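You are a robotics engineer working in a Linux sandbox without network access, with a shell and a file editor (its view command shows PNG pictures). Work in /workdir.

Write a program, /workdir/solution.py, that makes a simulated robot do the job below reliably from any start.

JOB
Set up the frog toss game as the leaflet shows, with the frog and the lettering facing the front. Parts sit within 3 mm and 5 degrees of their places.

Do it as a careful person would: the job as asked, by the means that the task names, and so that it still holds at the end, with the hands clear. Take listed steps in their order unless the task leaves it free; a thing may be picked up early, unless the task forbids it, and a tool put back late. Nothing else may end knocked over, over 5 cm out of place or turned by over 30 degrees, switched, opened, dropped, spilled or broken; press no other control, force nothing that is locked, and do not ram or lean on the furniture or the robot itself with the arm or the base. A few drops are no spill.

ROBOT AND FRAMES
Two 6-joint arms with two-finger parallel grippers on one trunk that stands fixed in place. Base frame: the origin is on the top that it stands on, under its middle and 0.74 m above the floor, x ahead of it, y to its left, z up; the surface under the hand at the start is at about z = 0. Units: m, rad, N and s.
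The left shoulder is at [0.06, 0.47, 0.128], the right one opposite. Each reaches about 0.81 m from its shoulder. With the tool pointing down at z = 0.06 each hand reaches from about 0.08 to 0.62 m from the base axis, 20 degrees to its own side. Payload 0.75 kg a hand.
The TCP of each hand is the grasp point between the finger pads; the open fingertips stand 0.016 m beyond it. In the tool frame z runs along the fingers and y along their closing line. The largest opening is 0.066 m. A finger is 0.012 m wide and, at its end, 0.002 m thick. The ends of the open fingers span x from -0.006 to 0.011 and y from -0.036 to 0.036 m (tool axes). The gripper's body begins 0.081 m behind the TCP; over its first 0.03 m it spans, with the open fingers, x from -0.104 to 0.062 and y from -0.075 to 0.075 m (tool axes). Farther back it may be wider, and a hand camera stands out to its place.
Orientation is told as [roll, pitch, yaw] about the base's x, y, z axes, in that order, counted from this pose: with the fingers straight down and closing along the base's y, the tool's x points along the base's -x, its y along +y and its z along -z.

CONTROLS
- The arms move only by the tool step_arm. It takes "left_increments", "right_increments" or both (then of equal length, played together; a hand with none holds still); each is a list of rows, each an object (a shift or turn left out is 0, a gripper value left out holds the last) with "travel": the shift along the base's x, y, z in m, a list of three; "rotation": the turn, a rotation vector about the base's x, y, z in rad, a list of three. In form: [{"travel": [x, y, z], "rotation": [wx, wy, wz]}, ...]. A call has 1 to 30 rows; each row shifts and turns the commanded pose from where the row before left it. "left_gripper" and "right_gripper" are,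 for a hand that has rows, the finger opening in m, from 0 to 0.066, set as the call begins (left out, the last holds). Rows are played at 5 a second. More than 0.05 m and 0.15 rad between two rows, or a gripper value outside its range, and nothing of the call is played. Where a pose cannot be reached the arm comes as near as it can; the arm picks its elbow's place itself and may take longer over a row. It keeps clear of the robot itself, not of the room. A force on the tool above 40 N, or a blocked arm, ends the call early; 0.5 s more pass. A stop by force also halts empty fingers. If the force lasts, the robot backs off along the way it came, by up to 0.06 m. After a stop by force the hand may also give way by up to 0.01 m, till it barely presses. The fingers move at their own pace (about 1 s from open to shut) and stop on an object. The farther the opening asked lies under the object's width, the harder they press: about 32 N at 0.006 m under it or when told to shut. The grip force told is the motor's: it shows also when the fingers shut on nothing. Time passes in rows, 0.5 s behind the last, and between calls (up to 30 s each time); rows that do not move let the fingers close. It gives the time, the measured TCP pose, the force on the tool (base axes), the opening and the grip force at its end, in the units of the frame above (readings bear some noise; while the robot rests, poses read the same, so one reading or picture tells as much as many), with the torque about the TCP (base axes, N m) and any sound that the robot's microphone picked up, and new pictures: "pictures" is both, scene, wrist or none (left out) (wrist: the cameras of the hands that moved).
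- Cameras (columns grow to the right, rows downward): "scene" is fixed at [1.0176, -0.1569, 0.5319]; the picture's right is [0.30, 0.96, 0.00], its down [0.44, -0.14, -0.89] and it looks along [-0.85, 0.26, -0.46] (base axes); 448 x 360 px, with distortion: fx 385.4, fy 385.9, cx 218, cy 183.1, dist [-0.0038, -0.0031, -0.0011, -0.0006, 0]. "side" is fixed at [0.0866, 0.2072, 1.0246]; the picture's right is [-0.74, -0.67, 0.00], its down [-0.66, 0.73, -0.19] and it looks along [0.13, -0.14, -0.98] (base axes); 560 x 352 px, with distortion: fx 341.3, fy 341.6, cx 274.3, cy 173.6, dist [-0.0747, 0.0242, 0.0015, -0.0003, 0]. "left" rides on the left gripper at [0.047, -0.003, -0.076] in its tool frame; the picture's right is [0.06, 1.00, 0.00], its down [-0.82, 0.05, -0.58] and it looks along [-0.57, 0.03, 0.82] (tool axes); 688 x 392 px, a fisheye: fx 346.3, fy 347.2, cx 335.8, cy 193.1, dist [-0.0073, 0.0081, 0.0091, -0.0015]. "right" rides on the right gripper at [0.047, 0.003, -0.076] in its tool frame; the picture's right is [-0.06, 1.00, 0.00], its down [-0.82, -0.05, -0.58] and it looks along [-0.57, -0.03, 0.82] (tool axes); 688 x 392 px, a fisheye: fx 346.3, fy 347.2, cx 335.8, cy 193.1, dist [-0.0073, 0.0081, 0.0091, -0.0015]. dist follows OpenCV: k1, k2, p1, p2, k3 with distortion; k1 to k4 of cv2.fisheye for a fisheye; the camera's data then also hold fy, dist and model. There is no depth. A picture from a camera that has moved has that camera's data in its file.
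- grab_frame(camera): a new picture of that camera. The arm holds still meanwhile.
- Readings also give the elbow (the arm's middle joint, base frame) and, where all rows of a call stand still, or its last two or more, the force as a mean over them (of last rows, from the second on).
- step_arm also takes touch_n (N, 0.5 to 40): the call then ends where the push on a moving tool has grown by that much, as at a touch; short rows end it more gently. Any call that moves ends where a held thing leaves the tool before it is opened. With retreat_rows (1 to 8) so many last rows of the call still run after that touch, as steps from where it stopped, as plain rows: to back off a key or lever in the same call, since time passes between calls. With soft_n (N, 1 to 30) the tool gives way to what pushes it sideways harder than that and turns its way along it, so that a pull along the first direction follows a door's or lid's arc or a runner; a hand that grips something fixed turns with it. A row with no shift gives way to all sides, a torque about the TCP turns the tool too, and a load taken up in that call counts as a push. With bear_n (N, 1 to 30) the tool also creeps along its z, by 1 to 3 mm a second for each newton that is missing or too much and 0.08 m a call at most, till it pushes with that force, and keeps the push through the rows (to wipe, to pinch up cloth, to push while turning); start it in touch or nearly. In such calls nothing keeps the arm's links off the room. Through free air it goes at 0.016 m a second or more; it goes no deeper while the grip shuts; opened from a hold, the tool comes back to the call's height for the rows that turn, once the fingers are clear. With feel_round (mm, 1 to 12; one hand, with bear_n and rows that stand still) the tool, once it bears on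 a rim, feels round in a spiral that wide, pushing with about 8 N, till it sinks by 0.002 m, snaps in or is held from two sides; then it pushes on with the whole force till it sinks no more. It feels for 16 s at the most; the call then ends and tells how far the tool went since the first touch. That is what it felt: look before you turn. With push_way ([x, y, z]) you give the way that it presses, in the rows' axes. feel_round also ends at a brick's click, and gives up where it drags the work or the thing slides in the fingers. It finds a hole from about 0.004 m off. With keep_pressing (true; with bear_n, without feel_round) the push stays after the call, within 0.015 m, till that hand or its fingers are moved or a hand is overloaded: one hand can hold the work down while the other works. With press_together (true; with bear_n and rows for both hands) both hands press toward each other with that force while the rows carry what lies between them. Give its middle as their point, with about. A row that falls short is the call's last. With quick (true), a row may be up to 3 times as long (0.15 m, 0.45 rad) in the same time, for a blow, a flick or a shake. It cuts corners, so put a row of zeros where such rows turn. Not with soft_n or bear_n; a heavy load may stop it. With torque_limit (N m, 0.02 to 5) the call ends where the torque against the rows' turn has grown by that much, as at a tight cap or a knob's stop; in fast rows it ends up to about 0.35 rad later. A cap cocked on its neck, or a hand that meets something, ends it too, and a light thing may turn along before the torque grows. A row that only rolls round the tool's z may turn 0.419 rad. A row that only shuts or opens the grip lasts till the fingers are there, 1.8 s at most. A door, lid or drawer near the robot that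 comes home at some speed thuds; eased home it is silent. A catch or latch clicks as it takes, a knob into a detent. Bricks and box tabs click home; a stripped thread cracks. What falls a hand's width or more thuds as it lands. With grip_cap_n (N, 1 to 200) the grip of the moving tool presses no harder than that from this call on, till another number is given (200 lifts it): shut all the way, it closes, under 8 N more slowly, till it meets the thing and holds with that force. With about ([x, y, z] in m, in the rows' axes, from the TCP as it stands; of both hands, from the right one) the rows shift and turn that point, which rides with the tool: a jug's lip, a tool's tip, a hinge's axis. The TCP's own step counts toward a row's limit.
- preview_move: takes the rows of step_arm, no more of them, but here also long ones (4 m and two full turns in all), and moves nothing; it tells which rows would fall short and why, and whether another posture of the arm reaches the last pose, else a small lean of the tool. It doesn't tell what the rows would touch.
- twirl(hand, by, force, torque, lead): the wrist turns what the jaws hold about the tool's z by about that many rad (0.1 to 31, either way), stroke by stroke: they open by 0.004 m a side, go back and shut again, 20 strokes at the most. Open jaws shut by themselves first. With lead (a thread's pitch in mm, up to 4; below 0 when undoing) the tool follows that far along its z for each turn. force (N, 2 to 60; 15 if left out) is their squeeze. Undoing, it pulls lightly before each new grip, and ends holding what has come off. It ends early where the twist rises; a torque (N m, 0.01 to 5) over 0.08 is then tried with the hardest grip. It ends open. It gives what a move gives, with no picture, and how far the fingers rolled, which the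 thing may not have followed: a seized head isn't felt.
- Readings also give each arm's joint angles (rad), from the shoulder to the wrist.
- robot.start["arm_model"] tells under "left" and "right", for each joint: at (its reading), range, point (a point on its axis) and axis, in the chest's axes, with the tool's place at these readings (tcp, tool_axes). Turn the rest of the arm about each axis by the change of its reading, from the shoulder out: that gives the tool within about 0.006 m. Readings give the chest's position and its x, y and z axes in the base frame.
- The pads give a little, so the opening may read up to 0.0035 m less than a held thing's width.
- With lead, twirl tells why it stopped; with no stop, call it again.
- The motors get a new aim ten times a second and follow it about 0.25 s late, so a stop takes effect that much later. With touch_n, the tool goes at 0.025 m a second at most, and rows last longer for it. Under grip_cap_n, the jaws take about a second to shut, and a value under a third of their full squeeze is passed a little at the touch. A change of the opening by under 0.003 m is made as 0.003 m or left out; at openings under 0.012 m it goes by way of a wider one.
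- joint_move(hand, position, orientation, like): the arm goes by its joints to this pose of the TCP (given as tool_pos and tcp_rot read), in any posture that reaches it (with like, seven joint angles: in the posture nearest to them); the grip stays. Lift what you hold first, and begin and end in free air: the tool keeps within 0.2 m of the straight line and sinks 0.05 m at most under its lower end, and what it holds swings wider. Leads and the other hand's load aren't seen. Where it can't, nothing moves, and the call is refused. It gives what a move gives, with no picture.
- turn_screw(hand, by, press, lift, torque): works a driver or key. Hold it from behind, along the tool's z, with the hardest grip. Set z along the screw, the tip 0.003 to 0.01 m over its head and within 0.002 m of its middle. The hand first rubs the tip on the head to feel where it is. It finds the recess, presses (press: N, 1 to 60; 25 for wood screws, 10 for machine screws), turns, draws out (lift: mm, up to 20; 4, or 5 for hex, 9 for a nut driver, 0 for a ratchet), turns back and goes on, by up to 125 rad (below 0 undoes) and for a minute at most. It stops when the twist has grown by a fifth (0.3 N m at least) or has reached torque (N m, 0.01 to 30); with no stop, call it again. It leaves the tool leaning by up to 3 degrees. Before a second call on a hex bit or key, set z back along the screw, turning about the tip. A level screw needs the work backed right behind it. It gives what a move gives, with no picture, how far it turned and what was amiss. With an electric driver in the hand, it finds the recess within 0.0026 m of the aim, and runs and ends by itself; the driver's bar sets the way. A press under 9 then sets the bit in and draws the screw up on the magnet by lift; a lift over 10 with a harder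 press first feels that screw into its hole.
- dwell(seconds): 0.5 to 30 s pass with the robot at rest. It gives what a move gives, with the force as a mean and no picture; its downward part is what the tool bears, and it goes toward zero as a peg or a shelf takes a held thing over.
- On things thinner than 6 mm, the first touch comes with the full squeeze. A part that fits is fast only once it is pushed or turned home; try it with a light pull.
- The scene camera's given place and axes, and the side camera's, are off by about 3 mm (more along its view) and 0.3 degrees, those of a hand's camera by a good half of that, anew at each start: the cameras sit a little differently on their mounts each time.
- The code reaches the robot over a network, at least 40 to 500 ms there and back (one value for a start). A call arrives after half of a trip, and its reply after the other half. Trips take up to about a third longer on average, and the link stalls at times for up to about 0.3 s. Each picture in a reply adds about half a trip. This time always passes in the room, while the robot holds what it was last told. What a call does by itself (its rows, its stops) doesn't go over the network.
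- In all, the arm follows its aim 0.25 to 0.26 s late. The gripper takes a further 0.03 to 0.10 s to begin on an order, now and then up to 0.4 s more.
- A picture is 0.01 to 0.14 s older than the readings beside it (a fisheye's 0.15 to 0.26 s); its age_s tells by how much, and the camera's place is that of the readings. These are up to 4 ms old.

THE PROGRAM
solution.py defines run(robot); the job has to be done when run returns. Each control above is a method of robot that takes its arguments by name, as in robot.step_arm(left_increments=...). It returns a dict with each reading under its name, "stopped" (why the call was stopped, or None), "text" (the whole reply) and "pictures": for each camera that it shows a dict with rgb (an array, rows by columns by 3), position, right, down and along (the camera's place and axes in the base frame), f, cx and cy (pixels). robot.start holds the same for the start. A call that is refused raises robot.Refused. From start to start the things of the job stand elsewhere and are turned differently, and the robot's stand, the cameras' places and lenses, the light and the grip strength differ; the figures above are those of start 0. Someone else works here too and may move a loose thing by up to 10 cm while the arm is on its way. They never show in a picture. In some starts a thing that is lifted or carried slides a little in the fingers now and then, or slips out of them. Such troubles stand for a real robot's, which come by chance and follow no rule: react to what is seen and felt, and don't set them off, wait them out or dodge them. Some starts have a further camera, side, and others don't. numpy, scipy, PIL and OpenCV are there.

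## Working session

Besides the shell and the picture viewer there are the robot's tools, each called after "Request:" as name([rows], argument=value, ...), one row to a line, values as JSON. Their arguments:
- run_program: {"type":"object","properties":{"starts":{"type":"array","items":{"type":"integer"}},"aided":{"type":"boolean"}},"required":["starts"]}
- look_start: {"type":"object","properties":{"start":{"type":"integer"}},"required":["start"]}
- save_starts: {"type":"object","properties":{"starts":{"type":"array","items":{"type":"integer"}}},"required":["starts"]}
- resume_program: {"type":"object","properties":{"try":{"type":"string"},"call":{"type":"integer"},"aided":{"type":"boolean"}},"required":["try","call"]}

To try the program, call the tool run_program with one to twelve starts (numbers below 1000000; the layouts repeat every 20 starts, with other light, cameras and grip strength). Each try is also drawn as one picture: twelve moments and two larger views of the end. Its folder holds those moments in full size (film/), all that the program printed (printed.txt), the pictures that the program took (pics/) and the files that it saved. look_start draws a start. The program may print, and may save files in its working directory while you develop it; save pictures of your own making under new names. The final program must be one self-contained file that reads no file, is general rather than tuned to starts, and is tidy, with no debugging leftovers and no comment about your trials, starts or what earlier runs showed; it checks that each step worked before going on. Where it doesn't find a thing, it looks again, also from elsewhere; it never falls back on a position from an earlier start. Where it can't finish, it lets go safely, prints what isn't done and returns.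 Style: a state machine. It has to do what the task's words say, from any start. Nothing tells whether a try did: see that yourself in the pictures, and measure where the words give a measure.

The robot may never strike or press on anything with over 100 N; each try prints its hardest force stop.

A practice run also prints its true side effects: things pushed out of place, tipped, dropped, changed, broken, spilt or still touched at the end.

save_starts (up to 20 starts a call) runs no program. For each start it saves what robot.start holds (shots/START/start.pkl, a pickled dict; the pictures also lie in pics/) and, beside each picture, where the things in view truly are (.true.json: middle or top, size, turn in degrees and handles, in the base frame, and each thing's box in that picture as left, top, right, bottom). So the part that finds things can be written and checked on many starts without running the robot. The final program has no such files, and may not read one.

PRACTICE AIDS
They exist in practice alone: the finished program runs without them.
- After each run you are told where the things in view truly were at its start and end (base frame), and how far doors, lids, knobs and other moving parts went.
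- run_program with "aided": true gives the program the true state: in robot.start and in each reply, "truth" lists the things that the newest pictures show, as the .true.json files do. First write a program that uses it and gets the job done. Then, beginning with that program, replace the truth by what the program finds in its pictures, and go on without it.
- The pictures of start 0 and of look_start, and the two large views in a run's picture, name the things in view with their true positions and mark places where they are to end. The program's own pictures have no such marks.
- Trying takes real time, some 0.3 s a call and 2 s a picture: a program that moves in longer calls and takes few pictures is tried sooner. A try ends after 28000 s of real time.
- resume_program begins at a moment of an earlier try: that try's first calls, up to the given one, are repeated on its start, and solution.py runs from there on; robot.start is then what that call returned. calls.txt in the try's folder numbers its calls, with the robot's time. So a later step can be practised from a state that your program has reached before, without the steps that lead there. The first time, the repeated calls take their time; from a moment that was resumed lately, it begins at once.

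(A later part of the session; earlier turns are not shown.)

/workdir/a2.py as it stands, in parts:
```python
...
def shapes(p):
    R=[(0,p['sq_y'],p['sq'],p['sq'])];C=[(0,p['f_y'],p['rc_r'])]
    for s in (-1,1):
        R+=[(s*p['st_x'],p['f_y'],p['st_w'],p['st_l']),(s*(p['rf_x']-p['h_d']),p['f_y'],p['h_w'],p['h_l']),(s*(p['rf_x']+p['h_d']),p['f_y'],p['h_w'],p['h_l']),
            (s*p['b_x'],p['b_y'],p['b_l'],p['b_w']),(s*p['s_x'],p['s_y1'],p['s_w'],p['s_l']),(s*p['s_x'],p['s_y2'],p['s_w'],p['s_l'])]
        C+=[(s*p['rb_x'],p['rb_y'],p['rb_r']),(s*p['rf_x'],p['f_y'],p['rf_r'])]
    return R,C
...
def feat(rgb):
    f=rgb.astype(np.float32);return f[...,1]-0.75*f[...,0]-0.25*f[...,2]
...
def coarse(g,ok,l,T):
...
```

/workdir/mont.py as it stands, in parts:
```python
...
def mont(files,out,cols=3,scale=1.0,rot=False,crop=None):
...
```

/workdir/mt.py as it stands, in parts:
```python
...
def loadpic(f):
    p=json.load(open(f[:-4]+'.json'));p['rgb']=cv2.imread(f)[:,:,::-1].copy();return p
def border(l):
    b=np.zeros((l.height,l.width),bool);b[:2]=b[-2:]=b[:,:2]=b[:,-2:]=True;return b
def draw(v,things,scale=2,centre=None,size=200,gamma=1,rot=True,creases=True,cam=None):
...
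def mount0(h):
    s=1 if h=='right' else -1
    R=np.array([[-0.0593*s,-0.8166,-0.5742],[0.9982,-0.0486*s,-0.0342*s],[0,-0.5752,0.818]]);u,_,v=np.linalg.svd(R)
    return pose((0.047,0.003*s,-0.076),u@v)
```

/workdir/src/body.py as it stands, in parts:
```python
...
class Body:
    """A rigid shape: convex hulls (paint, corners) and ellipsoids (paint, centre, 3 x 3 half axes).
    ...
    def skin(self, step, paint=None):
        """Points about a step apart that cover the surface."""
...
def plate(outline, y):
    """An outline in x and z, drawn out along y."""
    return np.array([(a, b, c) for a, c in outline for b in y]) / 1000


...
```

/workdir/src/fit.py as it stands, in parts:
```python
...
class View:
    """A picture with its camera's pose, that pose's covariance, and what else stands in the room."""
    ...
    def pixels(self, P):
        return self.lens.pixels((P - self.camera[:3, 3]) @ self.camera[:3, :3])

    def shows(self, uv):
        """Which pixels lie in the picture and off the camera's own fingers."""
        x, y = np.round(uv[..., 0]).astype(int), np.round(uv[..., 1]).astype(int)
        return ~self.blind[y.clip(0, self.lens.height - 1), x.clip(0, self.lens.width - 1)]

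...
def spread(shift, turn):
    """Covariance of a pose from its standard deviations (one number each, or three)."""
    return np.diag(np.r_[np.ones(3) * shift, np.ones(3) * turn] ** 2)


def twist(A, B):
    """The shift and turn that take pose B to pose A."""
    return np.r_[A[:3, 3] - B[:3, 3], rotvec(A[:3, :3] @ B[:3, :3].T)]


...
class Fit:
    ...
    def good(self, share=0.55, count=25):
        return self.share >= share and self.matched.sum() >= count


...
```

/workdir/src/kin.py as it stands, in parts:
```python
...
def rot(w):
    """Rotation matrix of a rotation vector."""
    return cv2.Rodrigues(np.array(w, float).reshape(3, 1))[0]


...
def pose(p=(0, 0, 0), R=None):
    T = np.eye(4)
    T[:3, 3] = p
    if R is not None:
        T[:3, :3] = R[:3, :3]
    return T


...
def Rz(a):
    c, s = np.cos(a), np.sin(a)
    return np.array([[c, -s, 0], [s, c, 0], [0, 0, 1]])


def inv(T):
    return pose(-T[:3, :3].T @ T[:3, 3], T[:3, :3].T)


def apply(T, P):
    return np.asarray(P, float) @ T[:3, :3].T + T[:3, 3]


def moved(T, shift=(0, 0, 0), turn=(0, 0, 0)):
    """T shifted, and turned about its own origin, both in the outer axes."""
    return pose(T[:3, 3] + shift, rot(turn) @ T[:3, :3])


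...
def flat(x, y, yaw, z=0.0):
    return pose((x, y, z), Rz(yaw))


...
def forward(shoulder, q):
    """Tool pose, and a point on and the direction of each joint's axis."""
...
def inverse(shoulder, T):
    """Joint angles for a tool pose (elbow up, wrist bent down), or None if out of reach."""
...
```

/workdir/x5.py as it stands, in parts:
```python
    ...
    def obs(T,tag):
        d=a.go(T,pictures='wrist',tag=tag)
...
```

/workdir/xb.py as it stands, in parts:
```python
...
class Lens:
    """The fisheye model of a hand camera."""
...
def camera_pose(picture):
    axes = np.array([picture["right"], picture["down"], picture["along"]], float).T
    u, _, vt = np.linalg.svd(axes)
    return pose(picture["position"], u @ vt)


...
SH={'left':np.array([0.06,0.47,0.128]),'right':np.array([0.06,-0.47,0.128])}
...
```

```bash
cd /workdir && cat src/x_base.py mt.py m_finger.py mont.py
```

```text
import pickle,time
SH={'left':np.array([0.06,0.47,0.128]),'right':np.array([0.06,-0.47,0.128])}
SG={'left':np.array([-1,1,1,-1,1,-1.]),'right':np.ones(6)}
def Rm(rpy): return Rotation.from_euler('xyz',rpy).as_matrix()@TOOL_DOWN
def rdT(d,h): return pose(d[h+'_tool_pos'],Rm(d[h+'_tcp_rot']))
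def rdq(d,h): return np.delete(np.array(d[h+'_joint angles']),2)*SG[h]
LOG=[]
class XArm:
    def __init__(s,robot,h):
        s.r=robot;s.h=h;s.upd(robot.start);s.C=s.T.copy()
    def upd(s,d):
        s.d=d;s.T=rdT(d,s.h);s.q=rdq(d,s.h)
    def ok(s,T):
        q=inverse(SH[s.h],T)
        return q is not None and q[2]>0.45 and np.all(q>JOINT_LOW+.1) and np.all(q<JOINT_HIGH-.1) and q[4]>0.3
    def go(s,T,rest=2,tag='',v=0.03,**k):
        if not s.ok(T):
            print('unreachable',T[:3,3]);return None
        q0=inverse(SH[s.h],s.C);q1=inverse(SH[s.h],T)
        n=int(max(1,np.ceil(np.linalg.norm(T[:3,3]-s.C[:3,3])/v),np.ceil(np.abs(q1-q0)[3:].sum()/0.13)))
        while True:
            Ts=[s.C]
            for i in range(1,n+1):
                X=forward(SH[s.h],q0+(q1-q0)*i/n)[0] if angle(T,s.C)>0.5 else pose(R=rot(rotvec(T[:3,:3]@s.C[:3,:3].T)*i/n)@s.C[:3,:3])
                X[:3,3]=s.C[:3,3]+(T[:3,3]-s.C[:3,3])*i/n; Ts.append(X)
            if max(angle(a,b) for a,b in zip(Ts,Ts[1:]))<0.145: break
            n+=1
        rows=[{'travel':(b[:3,3]-a[:3,3]).tolist(),'rotation':rotvec(b[:3,:3]@a[:3,:3].T).tolist()} for a,b in zip(Ts,Ts[1:])]+[{}]*rest
        while len(rows)>30:
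            s.r.step_arm(**{s.h+'_increments':rows[:25]});rows=rows[25:]
        d=s.r.step_arm(**{s.h+'_increments':rows},**k)
        s.C=T.copy();s.upd(d);d['cmd']=T.copy();d['hand']=s.h;d['tag']=tag;LOG.append(d)
        if d['stopped'] or 'reach' in d['text']: print('STOP',d['stopped'],[l for l in d['text'].split('\n') if 'reach' in l]); s.C=s.T.copy()
        return d
def save(): pickle.dump(LOG,open('log.pkl','wb'))
def truth(d,name):
    t=[x for x in d['truth'] if x['name']==name]
    return t
CAM=pose((0.047,0,-0.076),np.array([[0,1,0],[-0.82,0,-0.573],[-0.573,0,0.82]]).T)
def aim(target,dist,yaw,pitch,roll=0):
    R=Rz(yaw)@Ry(pitch)@Rx(roll)@TOOL_DOWN
    look=R@unit([-0.35,0,0.94])
    return pose(np.array(target)-look*dist-R@CAM[:3,3],R)
def qrows(a,qs):
    rows=[];C=a.C
    for q in qs:
        T=forward(SH[a.h],q)[0];rows.append({'travel':(T[:3,3]-C[:3,3]).tolist(),'rotation':rotvec(T[:3,:3]@C[:3,:3].T).tolist()});C=T
    return rows,C
def qgo(a,qs,tag='',**k):
    rows,C=qrows(a,qs);d=a.r.step_arm(**{a.h+'_increments':rows},**k);a.C=C;a.upd(d);d['cmd']=C;d['hand']=a.h;d['tag']=tag;LOG.append(d)
    if d['stopped']: print(d['stopped']);a.C=a.T.copy()
    return d
def pathok(a,T):
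    h=a.h
    return a.ok(T) and all(a.ok(pose(a.C[:3,3]*(1-t)+T[:3,3]*t,forward(SH[h],inverse(SH[h],a.C)*(1-t)+inverse(SH[h],T)*t)[0])) for t in np.linspace(0,1,12))
def lowest(T):
    P=[(x,y,z) for x in(-.104,.062) for y in(-.075,.075) for z in (-.081,-.13)]+[(0,y,.016) for y in(-.04,.04)]
    return apply(T,P)
def calib(a,c,n,rng):
    sg=1 if a.h=='right' else -1
    while n:
        T=aim(c+np.r_[rng.uniform(-.07,.07,2),0],rng.uniform(0.17,0.34),sg*rng.uniform(-1.3,2.6),rng.uniform(-0.5,0.6),rng.uniform(-0.4,0.4))
        if not pathok(a,T) or T[2,3]<0.15 or T[0,3]>0.42 or T[0,3]<0.17 or (T[1,3]>0.1 and T[2,3]<0.2): continue
        a.go(T,pictures='wrist',tag='cal');n-=1
# offline model tools
import glob,json,os
exec(''.join(open('/workdir/src/'+f+'.py').read() for f in ('kin','cam','body','fit','x_base')))
from mont import mont
np.set_printoptions(precision=2,suppress=True,linewidth=200)
def loadpic(f):
    p=json.load(open(f[:-4]+'.json'));p['rgb']=cv2.imread(f)[:,:,::-1].copy();return p
def border(l):
    b=np.zeros((l.height,l.width),bool);b[:2]=b[-2:]=b[:,:2]=b[:,-2:]=True;return b
def draw(v,things,scale=2,centre=None,size=200,gamma=1,rot=True,creases=True,cam=None):
    im=(255*(np.clip(v.rgb,0,255)[:,:,::-1]/255)**gamma).astype(np.uint8);im=cv2.resize(im,None,fx=scale,fy=scale,interpolation=cv2.INTER_CUBIC)
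    old=v.camera
    if cam is not None: v.camera=cam
    for t in things:
        b,T=t[:2];name=t[2] if len(t)>2 else None
        P,n,paint=expected_edges(v,b,T,name,creases)
        for u,p in zip((v.pixels(apply(T,P))+.5)*scale-.5,paint): cv2.circle(im,(int(u[0]*16),int(u[1]*16)),12,(255,255,0) if p==PLAIN else (255,0,255),-1,cv2.LINE_AA,4)
    if centre is not None:
        u=(v.pixels(np.array(centre,float))*scale).astype(int);h=int(size*scale//2);im=cv2.copyMakeBorder(im,h,h,h,h,cv2.BORDER_CONSTANT)
        u=np.clip(u,0,[im.shape[1]-2*h,im.shape[0]-2*h]);im=im[u[1]:u[1]+2*h,u[0]:u[0]+2*h]
    v.camera=old
    return np.ascontiguousarray(im[::-1,::-1]) if rot else im
def provenance(body,P):
    """linear maps from the shape's numbers to each point"""
    out=[]
    segs=[(k,i,j) for k,(_,c) in enumerate(body.hulls) for i,j in combinations(range(len(c)),2)]
    A=np.array([body.hulls[k][1][i] for k,i,j in segs]);B=np.array([body.hulls[k][1][j] for k,i,j in segs]);D=B-A
    off=np.cumsum([0]+[len(c) for _,c in body.hulls]);nv=off[-1]
    Wt=np.zeros((len(P),nv+4*len(body.blobs)))
    t=np.clip(np.einsum('nsk,sk->ns',P[:,None]-A,D)/(np.sum(D*D,1)+1e-18),0,1);d=np.linalg.norm(A+t[...,None]*D-P[:,None],axis=2);s=d.argmin(1)
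    for n in range(len(P)):
        if d[n,s[n]]<2e-6:
            k,i,j=segs[s[n]];Wt[n,off[k]+i]=1-t[n,s[n]];Wt[n,off[k]+j]=t[n,s[n]]
        elif body.blobs:
            S=[np.linalg.solve(M,P[n]-c) for _,c,M in body.blobs];k=np.argmin([abs(np.linalg.norm(x)-1) for x in S]);Wt[n,nv+4*k]=1;Wt[n,nv+4*k+1:nv+4*k+4]=S[k]
    return Wt
def numbers(h,b=()): return np.vstack([np.array(c) for _,c in h]+[np.vstack([c,np.array(M).T]) for _,c,M in b])
def fit_shape(spec,p,sig,groups,reaches=(8,5,3,3,3),step=0.002,name=None):
    """groups: list of dict(T,doubt,views[,arg]); spec(p,arg)->(hulls,blobs)"""
    p0=dict(p);p=dict(p);keys=[k for k in p if sig.get(k,sig.get('*',2))>0];S=np.array([sig.get(k,sig.get('*',2)) for k in keys],float)
    for reach in reaches:
        Hs=np.diag(1/S**2);bs=-np.array([p[k]-p0[k] for k in keys])/S**2;shares=[];cache={}
        for g in groups:
            arg=g.get('arg')
            if arg not in cache:
                sp=spec(p,arg);N0=numbers(*sp);cache[arg]=(Body(*sp,step=step),np.array([(numbers(*spec({**p,k:p[k]+1e-3},arg))-N0)/1e-3 for k in keys]))
            body,dN=cache[arg];g['body']=body
            F=fit(body,g['T'],g['doubt'],g['views'],g.get('name',name),(reach,reach));g['fit']=F;shares.append(F.share)
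            if not g.get('fixed'): g['T']=F.T
            n=6+6*len(g['views']);H=np.zeros((n+len(keys),)*2);b=np.zeros(n+len(keys))
            for k,(C,A,B) in enumerate(zip([g['doubt']]+[v.doubt for v in g['views']],[F.T]+F.cameras,[g['T']]+[v.camera for v in g['views']])):
                I=np.linalg.inv(C);H[6*k:6*k+6,6*k:6*k+6]=I;b[6*k:6*k+6]=-I@twist(A,B)
            for k,v in enumerate(g['views'],1):
                old=v.camera;v.camera=F.cameras[k-1]
                P,nr,paint=expected_edges(v,body,F.T,g.get('name',name),reach<=3)
                if len(P):
                    W=apply(F.T,P);uv=v.pixels(W);miss,w=find_edges(v,uv,nr,paint,reach)
                    G=np.stack([np.sum((v.pixels(W+1e-5*e)-uv)*nr,1)/1e-5 for e in np.eye(3)],1)
                    Js=np.einsum('knc,nc->nk',provenance(body,P)@dN,G@F.T[:3,:3])
                    J=np.hstack([G,np.cross(W-F.T[:3,3],G),-G,-np.cross(W-v.camera[:3,3],G),Js]);w=w*np.where(paint==PLAIN,.5,1)/(1+(miss/(reach/3))**2)/(0.3*reach)**2*min(1,150/len(P))
                    at=np.r_[0:6,6*k:6*k+6,n:n+len(keys)];H[np.ix_(at,at)]+=J.T@(J*w[:,None]);b[at]+=J.T@(w*miss)
                v.camera=old
            X=np.linalg.solve(H[:n,:n],np.c_[H[:n,n:],b[:n]]);Hs+=H[n:,n:]-H[n:,:n]@X[:,:-1];bs+=b[n:]-H[n:,:n]@X[:,-1]
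        d=np.linalg.solve(Hs,bs)
        for k,x in zip(keys,d):p[k]+=x
    print('share',np.round(shares,2)[:14],np.mean(shares).round(2))
    sd=np.sqrt(np.diag(np.linalg.inv(Hs)))
    print(', '.join('%s=%.2f%s'%(k,p[k],'?' if s>0.3*S[i] else '') for i,(k,s) in enumerate(zip(keys,sd))))
    return p
def mount0(h):
    s=1 if h=='right' else -1
    R=np.array([[-0.0593*s,-0.8166,-0.5742],[0.9982,-0.0486*s,-0.0342*s],[0,-0.5752,0.818]]);u,_,v=np.linalg.svd(R)
    return pose((0.047,0.003*s,-0.076),u@v)
from mt import *
P=dict(tn=11,tf=-1,ti=0,tif=0,to=2,nx=21.5,ni=5.5,no=19,fx=-24,fi=3,fo=21,ri=6,ro=25,b1=27.5,b2=29.5,b3=27,z0=-39,rx=20.5,tz=16)
def spec(p,o):
    H=[]
    for s in (-1,1):
        blade=[(p['tn'],p['ti'],p['tz']),(p['tn'],p['to'],p['tz']),(p['tf'],p['tif'],p['tz']),(p['tf'],p['to'],p['tz']),(p['nx'],p['ni'],-39),(p['nx'],p['no'],-39),(p['fx'],p['fi'],-47),(p['fx'],p['fo'],-47)]
        root=plate([(p['nx'],p['z0']),(p['b1'],-46),(p['b2'],-51),(p['b3'],-56),(p['rx'],-59),(0,-59),(0,-45)],(p['ri'],p['ro']))
        root2=box((-26,p['rx']),(p['ri']+1,p['ro']+2),(-81,-55))
        for c in (np.array(blade)/1000,root,root2): H.append((DARK,(c+[0,o/2,0])*[1,s,1]))
    return H,()
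G=[]
def add(pic,h,o):
    l=Lens(pic);v=View(pic['rgb'],l,moved(mount0(h),(0,0,1)),border(l));v.doubt=spread(0.0017,0.003);return v
import pickle
for s in range(0,20):
    d=pickle.load(open(f'shots/{s}/start.pkl','rb'))
    for h in ('left','right'): G.append(dict(T=pose((0,0,1)),fixed=1,doubt=spread(1e-5,1e-5),views=[add(d['pictures'][h],h,0)],arg=0.0659))
L=[d for d in pickle.load(open('runs/004_start0/log.pkl','rb')) if d['tag']=='open']
for d in L: G.append(dict(T=pose((0,0,1)),fixed=1,doubt=spread(1e-5,1e-5),views=[add(d['pictures']['right'],'right',0)],arg=d['right_opening']))
p=fit_shape(spec,P,{'*':1.5,'tz':0,'ti':0.01},G,(16,10,6,4,4))
D=np.array([twist(g['fit'].cameras[0],g['views'][0].camera) for g in G])*1e3
print(D[:40].mean(0),D[:40].std(0));print(D[[1,40,41,42,43,44,45,46]])
mont([draw(g['views'][0],[(g['body'],g['T'])],scale=1.3,gamma=.6,rot=False,creases=False,cam=g['fit'].cameras[0]) for g in (G[8],G[40],G[43],G[45])],'v/a.png',cols=2)
import cv2,numpy as np,sys,glob,os
def mont(files,out,cols=3,scale=1.0,rot=False,crop=None):
    ims=[]
    for f in files:
        im=cv2.imread(f) if isinstance(f,str) else f
        if crop: im=im[crop[1]:crop[3],crop[0]:crop[2]]
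        if rot: im=im[::-1,::-1]
        im=cv2.resize(np.ascontiguousarray(im),None,fx=scale,fy=scale,interpolation=cv2.INTER_CUBIC if scale>1 else cv2.INTER_AREA)
        if isinstance(f,str): cv2.putText(im,os.path.basename(f)[:-4],(3,15),0,0.5,(0,255,255),1)
        ims.append(im)
    H=max(i.shape[0] for i in ims);W=max(i.shape[1] for i in ims)
    ims=[cv2.copyMakeBorder(i,0,H-i.shape[0],0,W-i.shape[1],cv2.BORDER_CONSTANT) for i in ims]
    while len(ims)%cols: ims.append(ims[0]*0)
    cv2.imwrite(out,np.vstack([np.hstack(ims[i:i+cols]) for i in range(0,len(ims),cols)]))
```

```bash
cd /workdir && cat a2.py a3.py x5.py; cat runs/007_start0/printed.txt | head -30; ls runs/007_start0 runs/005_start9/pics | head -80
```

```text
from xb import *
from mont import *
from scipy.optimize import least_squares
import sys
np.set_printoptions(precision=4,suppress=True,linewidth=200)
# params
P0=dict(sq_y=0.045,sq=0.0145,rb_x=0.075,rb_y=0.045,rb_r=0.019,f_y=-0.05,rf_x=0.08,rf_r=0.019,rc_r=0.019,st_x=0.029,st_w=0.0065,st_l=0.013,h_d=0.0245,h_w=0.0065,h_l=0.013,
 b_x=0.075,b_y=0.106,b_l=0.031,b_w=0.009,s_x=0.127,s_y1=0.06,s_y2=-0.065,s_l=0.025,s_w=0.009,W=0.28,D=0.24)
def shapes(p):
    R=[(0,p['sq_y'],p['sq'],p['sq'])];C=[(0,p['f_y'],p['rc_r'])]
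    for s in (-1,1):
        R+=[(s*p['st_x'],p['f_y'],p['st_w'],p['st_l']),(s*(p['rf_x']-p['h_d']),p['f_y'],p['h_w'],p['h_l']),(s*(p['rf_x']+p['h_d']),p['f_y'],p['h_w'],p['h_l']),
            (s*p['b_x'],p['b_y'],p['b_l'],p['b_w']),(s*p['s_x'],p['s_y1'],p['s_w'],p['s_l']),(s*p['s_x'],p['s_y2'],p['s_w'],p['s_l'])]
        C+=[(s*p['rb_x'],p['rb_y'],p['rb_r']),(s*p['rf_x'],p['f_y'],p['rf_r'])]
    return R,C
def edges(p):
    R,C=shapes(p);P=[];N=[]
    def rect(x,y,w,l,sg,n):
        for t in np.linspace(-.32,.32,n) if sg<0 else np.linspace(-.48,.48,n):
            for s in (-1,1):
                P.append((x+s*w/2,y+t*l,0));N.append((s*sg,0,0));P.append((x+t*w,y+s*l/2,0));N.append((0,s*sg,0))
    for r in R: rect(*r,-1,5)
    for x,y,r in C:
        for a in np.arange(32)*np.pi/16: P.append((x+r*np.cos(a),y+r*np.sin(a),0));N.append((-np.cos(a),-np.sin(a),0))
    k=len(P)
    rect(0,0,p['W'],p['D'],1,40)
    return np.array(P),np.array(N,float),np.arange(len(P))>=k
def feat(rgb):
    f=rgb.astype(np.float32);return f[...,1]-0.75*f[...,0]-0.25*f[...,2]
def templ(res):
    R,C=shapes(P0);w,h=int(0.3/res),int(0.26/res);X,Y=np.meshgrid((np.arange(w)-(w-1)/2)*res,(np.arange(h)-(h-1)/2)*res)
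    t=np.where((abs(X)<.14)&(abs(Y)<.12),1.,0)
    for x,y,a,b in R: t[(abs(X-x)<a/2)&(abs(Y-y)<b/2)]=0
    for x,y,r in C: t[np.hypot(X-x,Y-y)<r]=0
    return t.astype(np.float32)
def hp(a): return cv2.GaussianBlur(a,(0,0),1.2)-cv2.GaussianBlur(a,(0,0),6)
def coarse(g,ok,l,T):
    res=0.002;t=hp(templ(res));best=(-1e9,)
    X,Y=np.meshgrid((np.arange(190)-94.5)*res,(np.arange(170)-84.5)*res)
    for a in np.radians(np.arange(-6,7,2)):
      for z in (-.012,0,.012):
        Q=T@flat(0,0,a,z);uv=l.pixels(apply(Q,np.stack([X,Y,0*X],-1)))
        v=sample(ok.astype(np.float32),uv)*((uv[...,0]>0)&(uv[...,0]<l.width)&(uv[...,1]>0)&(uv[...,1]<l.height))
        im=sample(g,uv);v=v.astype(np.float32)
        b=lambda s:cv2.GaussianBlur(im*v,(0,0),s)/(cv2.GaussianBlur(v,(0,0),s)+1e-3)
        m=cv2.matchTemplate((b(1.2)-b(6))*v,t,cv2.TM_CCORR);_,s,_,(i,j)=cv2.minMaxLoc(m)
        if s>best[0]:best=(s,Q@pose(((i-20)*res,(j-20)*res,0)))
    return best[1]
def measure(g,ok,l,T,P,N,outer,rng):
    Q=apply(T,P);uv=l.pixels(Q);tg=l.pixels(apply(T,P+1e-4*np.cross(N,UP)))-uv;n=unit(tg[:,::-1]*[1,-1])
    n*=np.sign(np.sum(n*(l.pixels(apply(T,P+1e-4*N))-uv),1))[:,None]
    s=np.arange(-rng-1,rng+1.01,0.5);pts=uv[:,None]+s[None,:,None]*n[:,None]
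    v=sample(g,pts);good=(sample(ok.astype(np.float32),pts).min(1)>.99)&(pts.min((1,2))>2)&(pts[...,0].max(1)<l.width-3)&(pts[...,1].max(1)<l.height-3)
    good&=~(outer&(np.sum((N@T[:3,:3].T)*Q,1)<0))
    d=v[:,:-2]-v[:,2:];i=np.clip(d.argmax(1),1,d.shape[1]-2);k=np.arange(len(P));a,b,c=d[k,i-1],d[k,i],d[k,i+1]
    off=s[i+1]+0.25*np.clip((a-c)/np.minimum(a-2*b+c,-1e-6),-2,2);good&=b>3
    return good,n,uv+n*off[:,None]
def tw(T,x): return T@pose(x[:3],rot(x[3:]))
def fit(g,ok,l,T,p):
    P,N,outer=edges(p)
    for rng in (12,8,5,3,3):
        good,n,m=measure(g,ok,l,T,P,N,outer,rng)
        f=lambda x:np.sum((l.pixels(apply(tw(T,x),P[good]))-m[good])*n[good],1)
        r=least_squares(f,np.zeros(6),loss='cauchy',f_scale=rng/6,x_scale=1e-3);T=tw(T,r.x)
    return T,good,n,m,r.fun
if __name__=='__main__':
    data=[]
    for st in (0,1,3):
        L=pickle.load(open(f'runs/003_start{st}/log.pkl','rb'))
        tb=truth(L[1],'game table')[0];G=flat(*tb['centre'][:2],np.radians(tb['yaw']),0.062)
        for h in ('right','left'):
            cal=[d for d in L if d['tag']=='cal' and d['hand']==h]
            mx=np.percentile([d['pictures'][h]['rgb'].max(2) for d in cal],75,axis=0)
            ok=cv2.erode(cv2.morphologyEx((mx>85).astype(np.uint8),cv2.MORPH_OPEN,np.ones((9,9))),np.ones((9,9)))>0
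            for d in cal:
                p=d['pictures'][h];l=Lens(p);g=cv2.GaussianBlur(feat(p['rgb']),(0,0),0.8)
                T=coarse(g,ok,l,inv(camera_pose(p))@G);T,good,n,m,r=fit(g,ok,l,T,P0)
                data.append(dict(st=st,h=h,d=d,l=l,g=g,ok=ok,T=T,G=G,med=np.median(abs(r)),n=good.sum()))
    print(np.round([x['med'] for x in data],2))
    p=dict(P0);keys=[k for k in p if k!='W']
    for it in range(3):
        P,N,outer=edges(p);dP=[(edges({**p,k:p[k]+1e-4})[0]-P)/1e-4 for k in keys]
        H=np.zeros((len(keys)+5,)*2);b=np.zeros(len(keys)+5);meds=[]
        for x in data:
            T,good,n,m,r=fit(x['g'],x['ok'],x['l'],x['T'],p);x['T']=T;l=x['l'];x['med']=np.median(abs(r));meds.append(x['med'])
            if x['med']>.8: continue
            f=lambda T,P:np.sum((l.pixels(apply(T,P[good]))-m[good])*n[good],1)
            r=f(T,P);A=np.array([(f(tw(T,e*1e-5),P)-r)/1e-5 for e in np.eye(6)]).T
            uv=m[good]-l.c;nn=n[good];rad=np.sum(uv*nn,1)
            B=np.array([(f(T,P+e*1e-5)-r)/1e-5 for e in dP]+[np.ones(len(r)),rad,nn[:,0],nn[:,1],rad*np.sum(uv**2,1)/346**2]).T
            w=1/np.sqrt(1+(r/.5)**2);A*=w[:,None];B*=w[:,None];r=r*w
            B-=A@np.linalg.lstsq(A,B,rcond=None)[0];H+=B.T@B;b+=B.T@r
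        s=-np.linalg.solve(H,b)
        for k,v in zip(keys,s):p[k]+=v
        print(np.median(meds),s[-5:],{k:round(float(v)*1e3,2) for k,v in p.items()})
    pickle.dump([{k:v for k,v in x.items() if k in('st','h','T','G','med','n')}|dict(q=rdq(x['d'],x['h']),tool=rdT(x['d'],x['h']),cmd=x['d']['cmd'],cam=camera_pose(x['d']['pictures'][x['h']]),F=x['d'][x['h']+'_wrist_force']) for x in data],open('v/cal.pkl','wb'))
from xb import *
from scipy.optimize import least_squares
np.set_printoptions(precision=2,suppress=True,linewidth=200)
D=pickle.load(open('v/cal.pkl','rb'))
def grav(h,q):
    T,p,a=forward(SH[h],q);com=[(p[1]+p[2])/2,(p[2]+p[3])/2,p[3]+0.08*T[:3,2]];m=[0.8,0.6,0.8]
    tau=np.zeros(6)
    for j in range(1,6):
        for k in range(3):
            if k>=min(j-1,2): tau[j]+=a[j]@np.cross(com[k]-p[j],[0,0,-9.81*m[k]])
    return tau
for mode in (0,):
 print('mode',mode)
 for st in (0,1,3):
  for h in ('right','left'):
    S=[x for x in D if x['st']==st and x['h']==h and x['med']<0.4]
    M=np.mean([inv(x['tool'])@x['cam'] for x in S],0);u,_,v=np.linalg.svd(M[:3,:3]);M[:3,:3]=u@v
    Q=[inverse(SH[h],x['cam']@inv(M)) for x in S];TAU=[grav(h,q) for q in Q];E=[inverse(SH[h],x['cmd'])-q for x,q in zip(S,Q)]
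    def res(p):
        r=[]
        G=S[0]['G']@flat(*p[12:15])
        for x,q,tau,e in zip(S,Q,TAU,E):
            dq=p[:6].copy()
            if mode>0: dq[1:5]+=p[15:19]*tau[1:5]
            if mode==2: dq+=p[19:25]*np.tanh(e/0.01)
            if mode==3: dq+=p[19:25]*(q-np.mean(Q,0))
            T=forward(SH[h],q+dq)[0]@pose(p[6:9],rot(p[9:12]));tool=G@inv(x['T'])@inv(M)
            r+=list((T[:3,3]-tool[:3,3])*1e3)+list(np.degrees(rotvec(T[:3,:3]@tool[:3,:3].T))*3)
        return np.r_[r,p[6:9]/.002,p[9:12]/.004,p[12:15]/[.0003,.0003,.005],p[15:]/0.03]
    r=least_squares(res,np.zeros(25));print(st,h[0],np.round(r.x*1e3,0).astype(int),np.sqrt(np.mean(r.fun[:-19].reshape(-1,6)**2,0))/[1,1,1,3,3,3])
def run(robot):
    A={h:XArm(robot,h) for h in ('left','right')}
    tb=truth(robot.start,'game table')[0]; c=np.array(tb['centre']);c[2]=0.062
    rng=np.random.default_rng(1)
    a=A['right'];b=A['left']
    a.go(pose((0.2,-0.42,0.28),TOOL_DOWN))
    calib(b,c,7,rng)
    b.go(pose((0.2,0.42,0.28),TOOL_DOWN))
    calib(a,c,7,rng)
    a.go(pose((0.25,-0.2,0.25),Rz(1.0)@TOOL_DOWN))
    def obs(T,tag):
        d=a.go(T,pictures='wrist',tag=tag)
    V=lambda z:pose((0.3,-0.07,z),Rz(1.57)@Ry(-0.9)@TOOL_DOWN)
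    # left gripper seen from four sides
    for yaw in (0,-0.8,-1.57,-3.14,1.3):
        b.go(pose((0.3,0.16,0.2),Rz(yaw)@TOOL_DOWN),left_gripper=0.066 if yaw!=-0.8 else 0.01)
        obs(V(0.24),'grip')
    b.go(pose((0.3,0.16,0.22),TOOL_DOWN),left_gripper=0.04)
    # walls
    for name,k,h in (('side wall',1,0.075),('back wall',0,0.135)):
        w=sorted(truth(robot.start,name),key=lambda t:-t['centre'][1])[k];p=np.array(w['centre']);R=Rz(np.radians(w['yaw']))@TOOL_DOWN
        p[2]=h+0.003;p[0]+=0.01 if k else 0
        b.go(pose(p+[0,0,0.12],R),pictures='wrist',tag='wallview')
        b.go(pose(p+[0,0,0.04],R),pictures='wrist',tag='wallview')
        b.go(pose(p,R),v=0.01,pictures='wrist',tag='wallview')
        d=b.go(b.C,rest=7,left_gripper=0.0,pictures='wrist',tag='wallheld');print(d['left_opening'],d['left_wrist_force'])
        d=b.go(pose(p+[0,0,0.14],R),v=0.015,pictures='wrist',tag='wallheld');print(d['left_opening'],d['left_wrist_force'])
        for yaw in (0,0.6,-0.6):
            b.go(pose((0.28,0.14,h+0.085),Rz(yaw)@TOOL_DOWN),pictures='wrist',tag='wallheld')
            obs(aim((0.28,0.14,0.12),0.28,1.57,-0.45),name)
            if yaw==0:
                for dx in (-0.06,0.06): obs(aim((0.28+dx,0.14,0.09),0.17,1.57,-0.45),name)
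                obs(aim((0.28,0.14,0.12),0.28,1.57,-0.45),name)
        b.go(pose(p+[0,0,0.14],R));b.go(pose(p+[0,0,0.003],R),v=0.01,touch_n=10);b.go(b.C,rest=4,left_gripper=0.04);b.go(pose(p+[0,0,0.14],R))
    save()
0.0083 [-1.5, -1.1, 2.7]
0.0083 [-0.3, -1.8, -5.7]
STOP None ['right hand out of reach, approached as far as the arm can: row 3 (row 3: the arm would meet the other arm; short by 0.008 m and 0.0 rad)']
STOP None ['right hand out of reach, approached as far as the arm can: row 1 (row 1: the arm would meet the other arm; short by 0.026 m and 0.0 rad)']
STOP stopped in row 13 (left hand): the force on the tool changed by as much as was asked; the commanded pose now lies on the row's line, as far along as the tool got []
0.0086 [2.2, -1.7, 4.7]
0.0086 [-5.9, -0.3, -7.1]
STOP None ['right hand out of reach, approached as far as the arm can: row 2 (row 2: the arm would meet the other arm; short by 0.004 m and 0.0 rad)']
STOP None ['right hand out of reach, approached as far as the arm can: row 1 (row 1: the arm would meet the other arm; short by 0.028 m and 0.0 rad)']
STOP stopped in row 12 (left hand): the force on the tool changed by as much as was asked; the commanded pose now lies on the row's line, as far along as the tool got []
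runs/005_start9/pics:
000_left.json
000_left.png
000_right.json
000_right.png
000_scene.json
000_scene.png
000_side.json
000_side.png
002_right.json
002_right.png
004_right.json
004_right.png
005_right.json
005_right.png
007_right.json
007_right.png
010_right.json
010_right.png
011_right.json
011_right.png
015_right.json
015_right.png
016_right.json
016_right.png
020_right.json
020_right.png
021_right.json
021_right.png
023_right.json
023_right.png
025_right.json
025_right.png
026_right.json
026_right.png
028_right.json
028_right.png
029_right.json
029_right.png
031_right.json
031_right.png
033_right.json
033_right.png
035_right.json
035_right.png
037_right.json
037_right.png
038_right.json
038_right.png
040_right.json
040_right.png
041_right.json
041_right.png
043_right.json
043_right.png
044_right.json
044_right.png
049_right.json
049_right.png
051_right.json
051_right.png
052_right.json
052_right.png
054_right.json
054_right.png
055_right.json
055_right.png
057_right.json
057_right.png
058_right.json
058_right.png
060_right.json
060_right.png
061_right.json
061_right.png
063_right.json
063_right.png
064_right.json
064_right.png
065_right.json
```

View /workdir/start0/pics/000_scene.png

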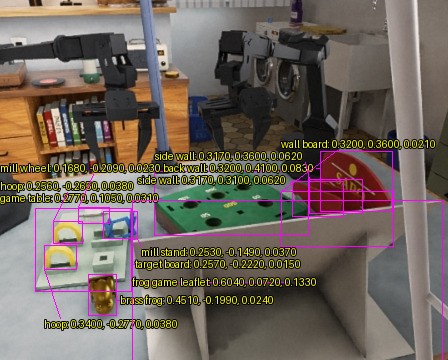

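View /workdir/start0/pics/000_side.png

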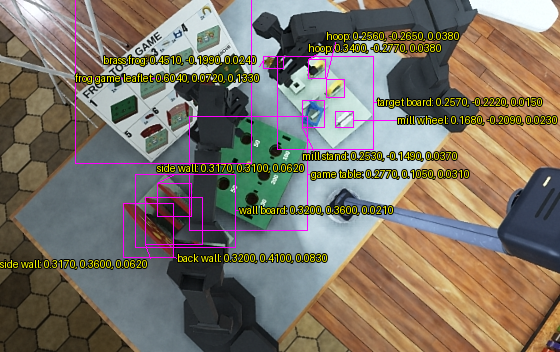

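```bash
cd /workdir && ls v | head -50; ls runs/002_start0/pics | grep png; python -c "
import pickle
for r in ('005_start10',):
    L=pickle.load(open(f'runs/{r}/log.pkl','rb'))
    print([(i,d['tag'],list(d['pictures'])) for i,d in enumerate(L) if d['pictures']])
    print(L[1]['truth'])
"; cat x3.py
```

```text
0_left.png
0_right.png
0_scene.png
0_side.png
a.png
b.png
cal.pkl
scenes0.png
scenes1.png
000_left.png
000_right.png
000_scene.png
000_side.png
001_right.png
002_left.png
003_left.png
005_left.png
006_left.png
007_left.png
008_left.png
010_left.png
011_left.png
012_left.png
014_left.png
015_left.png
017_left.png
018_left.png
020_left.png
021_left.png
023_right.png
024_right.png
025_right.png
027_right.png
028_right.png
030_right.png
031_right.png
[(1, 'cal', ['right']), (2, 'cal', ['right']), (3, 'cal', ['right']), (4, 'cal', ['right']), (5, 'cal', ['right']), (6, 'cal', ['right']), (7, 'cal', ['right']), (8, 'cal', ['right']), (9, 'brass frog', ['right']), (10, 'brass frog', ['right']), (11, 'brass frog', ['right']), (12, 'brass frog', ['right']), (13, 'brass frog', ['right']), (14, 'brass frog', ['right']), (15, 'brass frog', ['right']), (16, 'brass frog', ['right']), (17, 'brass frog', ['right']), (19, 'mill stand', ['right']), (20, 'mill stand', ['right']), (21, 'mill stand', ['right']), (22, 'mill stand', ['right']), (23, 'mill stand', ['right']), (24, 'mill stand', ['right']), (25, 'mill stand', ['right']), (26, 'mill stand', ['right']), (27, 'mill stand', ['right']), (28, 'mill stand', ['right']), (29, 'mill stand', ['right']), (30, 'mill stand', ['right']), (32, 'mill wheel', ['right']), (33, 'mill wheel', ['right']), (34, 'mill wheel', ['right']), (35, 'mill wheel', ['right']), (36, 'mill wheel', ['right']), (37, 'mill wheel', ['right']), (38, 'mill wheel',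 ['right']), (39, 'mill wheel', ['right']), (40, 'mill wheel', ['right']), (41, 'mill wheel', ['right']), (43, 'hoop', ['right']), (44, 'hoop', ['right']), (45, 'hoop', ['right']), (46, 'hoop', ['right']), (47, 'hoop', ['right']), (48, 'hoop', ['right']), (49, 'hoop', ['right']), (50, 'hoop', ['right']), (51, 'hoop', ['right']), (52, 'hoop', ['right']), (53, 'hoop', ['right']), (54, 'hoop', ['right']), (55, 'hoop', ['right']), (56, 'hoop', ['right'])]
[{'name': 'game table', 'centre': [0.35, 0.048, 0.031], 'size': [0.28, 0.24, 0.062], 'yaw': -85.0, 'tilt': 0, 'foot_top_z': [0.0, 0.062]}, {'name': 'back wall', 'centre': [0.311, 0.349, 0.083], 'size': [0.262, 0.009, 0.147], 'yaw': -2.0, 'tilt': 0, 'foot_top_z': [0.009, 0.156]}, {'name': 'side wall', 'centre': [0.307, 0.299, 0.062], 'size': [0.204, 0.009, 0.106], 'yaw': -2.0, 'tilt': 0, 'foot_top_z': [0.009, 0.115]}, {'name': 'side wall', 'centre': [0.305, 0.249, 0.062], 'size': [0.204, 0.009, 0.106], 'yaw': -2.0, 'tilt': 0, 'foot_top_z': [0.009, 0.115]}, {'name': 'brass frog', 'centre': [0.443, -0.155, 0.036], 'size': [0.046, 0.056, 0.072], 'yaw': -94.0, 'tilt': 0, 'foot_top_z': [0.0, 0.072]}, {'name': 'hoop', 'centre': [0.405, -0.296, 0.038], 'size': [0.056, 0.014, 0.058], 'yaw': -88.0, 'tilt': 0, 'foot_top_z': [0.009, 0.067]}, {'name': 'hoop', 'centre': [0.32, -0.299, 0.038], 'size': [0.056, 0.014, 0.058], 'yaw': -88.0, 'tilt': 0, 'foot_top_z': [0.009, 0.067]}, {'name': 'mill stand', 'centre': [0.267, -0.129, 0.02], 'size': [0.062, 0.052, 0.06], 'yaw': -1.0, 'tilt': 112, 'foot_top_z': [-0.016, 0.055]}, {'name': 'mill wheel', 'centre': [0.224, -0.26, 0.023], 'size': [0.028, 0.028, 0.072], 'yaw': 120.0, 'tilt': 90, 'foot_top_z': [0.009, 0.037]}, {'name': 'wall board', 'centre': [0.31, 0.299, 0.021], 'size': [0.15, 0.29, 0.041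], 'yaw': -92.0, 'tilt': 0, 'foot_top_z': [0.0, 0.041]}, {'name': 'target board', 'centre': [0.313, -0.256, 0.015], 'size': [0.17, 0.27, 0.029], 'yaw': -88.0, 'tilt': 0, 'foot_top_z': [0.0, 0.029]}, {'name': 'frog game leaflet', 'centre': [0.613, 0.032, 0.133], 'size': [0.42, 0.193, 0.265], 'yaw': -90.0, 'tilt': 0, 'foot_top_z': [0.0, 0.265]}]
def run(robot):
    A={h:XArm(robot,h) for h in ('left','right')}
    tb=truth(robot.start,'game table')[0]; c=np.array(tb['centre']);c[2]=0.062
    rng=np.random.default_rng(1)
    A['left'].go(pose((0.2,0.42,0.28),TOOL_DOWN))
    a=A['right']
    calib(a,c,8,rng)
    for name in ('brass frog','mill stand','mill wheel','hoop'):
        c=np.array(truth(robot.start,name)[0]['centre']);Ts=[]
        for yaw in np.radians(np.arange(-120,200,45)):
          for pitch in (0.45,-0.55):
            for dist in (0.15,0.165,0.18,0.2):
                T=aim(c,dist,yaw,pitch);P=lowest(T)
                if a.ok(T) and P[:,2].min()>0.085 and not np.any((P[:,0]>0.47+P[:,2]*0.5)&(P[:,1]>-0.23)) and P[:,0].min()>0.07: Ts.append(T);break
        for T in Ts:
            if pathok(a,T): a.go(T,pictures='wrist',tag=name)
        a.go(pose((0.3,-0.25,0.2),Rz(0.7)@TOOL_DOWN))
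    if abs(tb['yaw']+80)<1:
        a.go(pose((0.28,-0.05,0.15),Rz(0.7)@TOOL_DOWN))
        q=inverse(SH['right'],a.C)
        for st in [1]*14+[-1]*28+[1]*14:
            q=q+st*np.array([2,2,3,4,4,4])*1e-3;qgo(a,[q],'ramp')
        for k in range(12):
            q=q+rng.normal(size=6)*0.006
            am=np.array([12,18,24,30,30,30])*1e-3
            qgo(a,[q+am*f*s for f,s in zip(np.repeat(np.linspace(1.3,0.4,10),1+k//6),np.repeat([1,-1]*5,1+k//6))]+[q],'dither%d'%(k//6))
    save()
```

```bash
cd /workdir && cat > src/shapes.py <<'EOF'


# ---------------------------------------------------------------- the things of the job

TOP = 0.062


def table_body():
    """The game table, with its origin in the middle of its top and its front toward -y."""
    slots = [(0, 45, 14.2, 14.2)]
    rings = [(0, -48)]
    for s in (-1, 1):
        slots += [(28 * s, -48, 6.2, 12.2), (53.75 * s, -48, 5.8, 12.2), (102.25 * s, -48, 5.8, 12.2),
                  (70 * s, 104, 30.2, 9.2), (126 * s, 60, 9.2, 25.2), (126 * s, -60, 9.2, 25.2)]
        rings += [(74 * s, 45), (78 * s, -48)]
    marks = [(x + 18.8 * np.cos(a), y + 18.8 * np.sin(a), -np.cos(a), -np.sin(a))
             for x, y in rings for a in np.arange(28) * np.pi / 14]
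    for x, y, w, l in slots:
        for s in (-1, 1):
            marks += [(x + s * w / 2, y + t * l, -s, 0) for t in np.linspace(-0.3, 0.3, 2 + int(l / 6))]
            marks += [(x + t * w, y + s * l / 2, 0, -s) for t in np.linspace(-0.3, 0.3, 2 + int(w / 6))]
    marks = np.array(marks)
    hulls = [(GREEN, box((-140, 140), (-120, 120), (-16, 0))), (PLAIN, box((-140, 140), (-120, 120), (-62, -16)))]
    table = Body(hulls, marks=(np.c_[marks[:, :2] / 1000, np.zeros(len(marks))], np.c_[marks[:, 2:], np.zeros(len(marks))]), step=0.008)
    table.slots, table.rings = np.array(slots) / 1000, np.array(rings) / 1000
    return table


def finger_hulls(opening):
    hulls = []
    for s in (-1, 1):
        blade = np.array([(9.83, 0, 16), (9.83, 1.22, 16), (0.09, -0.3, 16), (0.09, 1.22, 16), (21.28, 5.5, -39), (21.28, 23, -39),
                          (-26.1, 6.9, -56), (-26.1, 25, -56)]) / 1000
        root = plate([(21.28, -40.1), (27.94, -46), (28.2, -51), (25.43, -56), (19, -59), (0, -59), (0, -45)], (7.2, 25.15))
        slide = box((-26, 19), (8.2, 27.2), (-81, -55))
        hulls += [(DARK, (c + [0, opening / 2, 0]) * [1, s, 1]) for c in (blade, root, slide)]
    return hulls


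TABLE = table_body()
EOF
cat >> mt.py <<'EOF'
exec(open('/workdir/src/shapes.py').read())
import pickle
def blind_of(l,mount,opening,grow=5):
    b=border(l).astype(np.uint8)
    for _,c in finger_hulls(opening):
        P=Body([(0,c)]).skin(0.004);uv=l.pixels(apply(inv(mount),P))
        cv2.fillConvexPoly(b,cv2.convexHull(uv.round().astype(np.int32)),1)
    return cv2.dilate(b,np.ones((2*grow+1,)*2,np.uint8))>0
def fit_mount(pic,h,o):
    l=Lens(pic);v=View(pic['rgb'],l,moved(mount0(h),(0,0,1)),border(l));v.doubt=spread(0.0017,0.003)
    F=fit(Body(finger_hulls(o)),pose((0,0,1)),spread(1e-5,1e-5),[v],None,(16,10,6,4,4))
    return moved(F.cameras[0],(0,0,-1)),F
def calibrate(pics,h,G,mount):
    """pics with nominal camera poses; G true table top pose. returns function nominal cam -> true cam"""
    import a2
    l=Lens(pics[0]);bl=blind_of(l,mount,0.066);obs=[]
    for p in pics:
        g=cv2.GaussianBlur(a2.feat(p['rgb']),(0,0),0.8);T=a2.coarse(g,~bl,l,inv(camera_pose(p))@G)
        v=View(p['rgb'],l,G@inv(T),bl);v.doubt=spread(0.01,0.03);F=fit(TABLE,G,spread(1e-5,1e-5),[v])
        if F.good(): obs.append((inverse(SH[h],camera_pose(p)@inv(mount0(h))),F.cameras[0],F.covariance[6:,6:]))
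        else: print('bad',F.share)
    def cam(x,q): return forward(SH[h],q+x[:6])[0]@mount@pose(x[6:9],rot(x[9:12]))
    def res(x): return np.r_[np.concatenate([np.linalg.cholesky(np.linalg.inv(C+spread(.0005,.002))).T@twist(cam(x,q),flat(*x[12:15])@T) for q,T,C in obs]),x[:6]/.1,x[6:9]/.001,x[9:12]/.003,x[12:15]/[.002,.002,.005]]
    r=least_squares(res,np.zeros(15));print(h,(r.x*1e3).round(1),'rms',np.sqrt(np.mean(r.fun**2)).round(2))
    return lambda p:inv(flat(*r.x[12:15]))@cam(r.x,inverse(SH[h],camera_pose(p)@inv(mount0(h))))
def true_pose(t,z=None):
    c=np.array(t['centre'],float)
    if z is not None:c[2]=z
    return pose(c,Rz(np.radians(t['yaw'])))
EOF
cat > d1.py <<'EOF'
from mt import *
# builds calibrated views for modelling -> v/views.pkl
out={}
def table_of(tr): return true_pose([t for t in tr if t['name']=='game table'][0],0.062)
def mk(p,f,mount,o=0.066):
    l=Lens(p);return dict(rgb=p['rgb'],lens=l,camera=f(p),blind=blind_of(l,mount,o))
L=pickle.load(open('runs/005_start10/log.pkl','rb'));tr=L[1]['truth'];p0=loadpic('runs/005_start10/pics/000_right.png')
m,F=fit_mount(p0,'right',0.0659);print(twist(m,mount0('right'))*1e3,F.share)
f=calibrate([d['pictures']['right'] for d in L if d['tag']=='cal'],'right',table_of(tr),m)
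out[10]=dict(truth=tr,views=[(d['tag'],mk(d['pictures']['right'],f,m)) for d in L if d['pictures']])
fs=sorted(glob.glob('runs/005_start9/pics/*_right.png'));P=[loadpic(x) for x in fs]
tr=json.load(open(glob.glob('shots/9/pics/*scene*.true.json')[0]));print(type(tr));tr=tr if isinstance(tr,list) else tr['things']
m,F=fit_mount(P[0],'right',0.0659);print(twist(m,mount0('right'))*1e3,F.share)
f=calibrate(P[1:9],'right',table_of(tr),m)
out[9]=dict(truth=tr,views=[('x',mk(p,f,m)) for p in P[1:]])
pickle.dump(out,open('v/views.pkl','wb'))
EOF
time python d1.py
```

```text
[-1.51 -0.01  2.28 -0.02  0.1   1.36] 0.8819444444444444
right [-17.4  -5.   -3.5  27.3  30.   16.9   0.5   0.6   0.1  -0.9   0.8   0.4  -1.6   0.9  -4.4] rms 0.61
<class 'dict'>
[ 0.4949  0.4364 -0.2023  0.0209 -0.2952  0.6252] 0.9
right [-10.2  -5.1   1.5  60.5 -32.2  37.4   0.1   0.1  -0.4  -3.1   1.2   0.8   1.2   3.3   4.9] rms 0.43
real	0m7.720s
user	0m6.390s
sys	0m0.655s
```

```bash
cd /workdir && cat > d2.py <<'EOF'
from mt import *
import sys
V=pickle.load(open('v/views.pkl','rb'))
def tr(s,name,k=0): return [t for t in V[s]['truth'] if t['name']==name][k]
def near(s,c,dist=0.21,ang=0.45):
    o=[]
    for tag,d in V[s]['views']:
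        p=apply(inv(d['camera']),c);v=View(d['rgb'],d['lens'],d['camera'],d['blind'])
        if np.linalg.norm(p)<dist and v.shows(v.pixels(np.array(c,float))) and np.arccos(p[2]/np.linalg.norm(p))<ang: o.append(v)
    return o
if __name__=='__main__':
    s=int(sys.argv[1]);name=sys.argv[2];t=tr(s,name);print(t);c=np.array(t['centre'])
    vs=near(s,c);print(len(vs))
    mont([draw(v,[],scale=1.8,centre=c,size=190,gamma=float(sys.argv[3])) for v in vs[:12]],'v/a.png',cols=4)
EOF
python d2.py 10 'brass frog' 1
```

```text
{'name': 'brass frog', 'centre': [0.443, -0.155, 0.036], 'size': [0.046, 0.056, 0.072], 'yaw': -94.0, 'tilt': 0, 'foot_top_z': [0.0, 0.072]}
9
```

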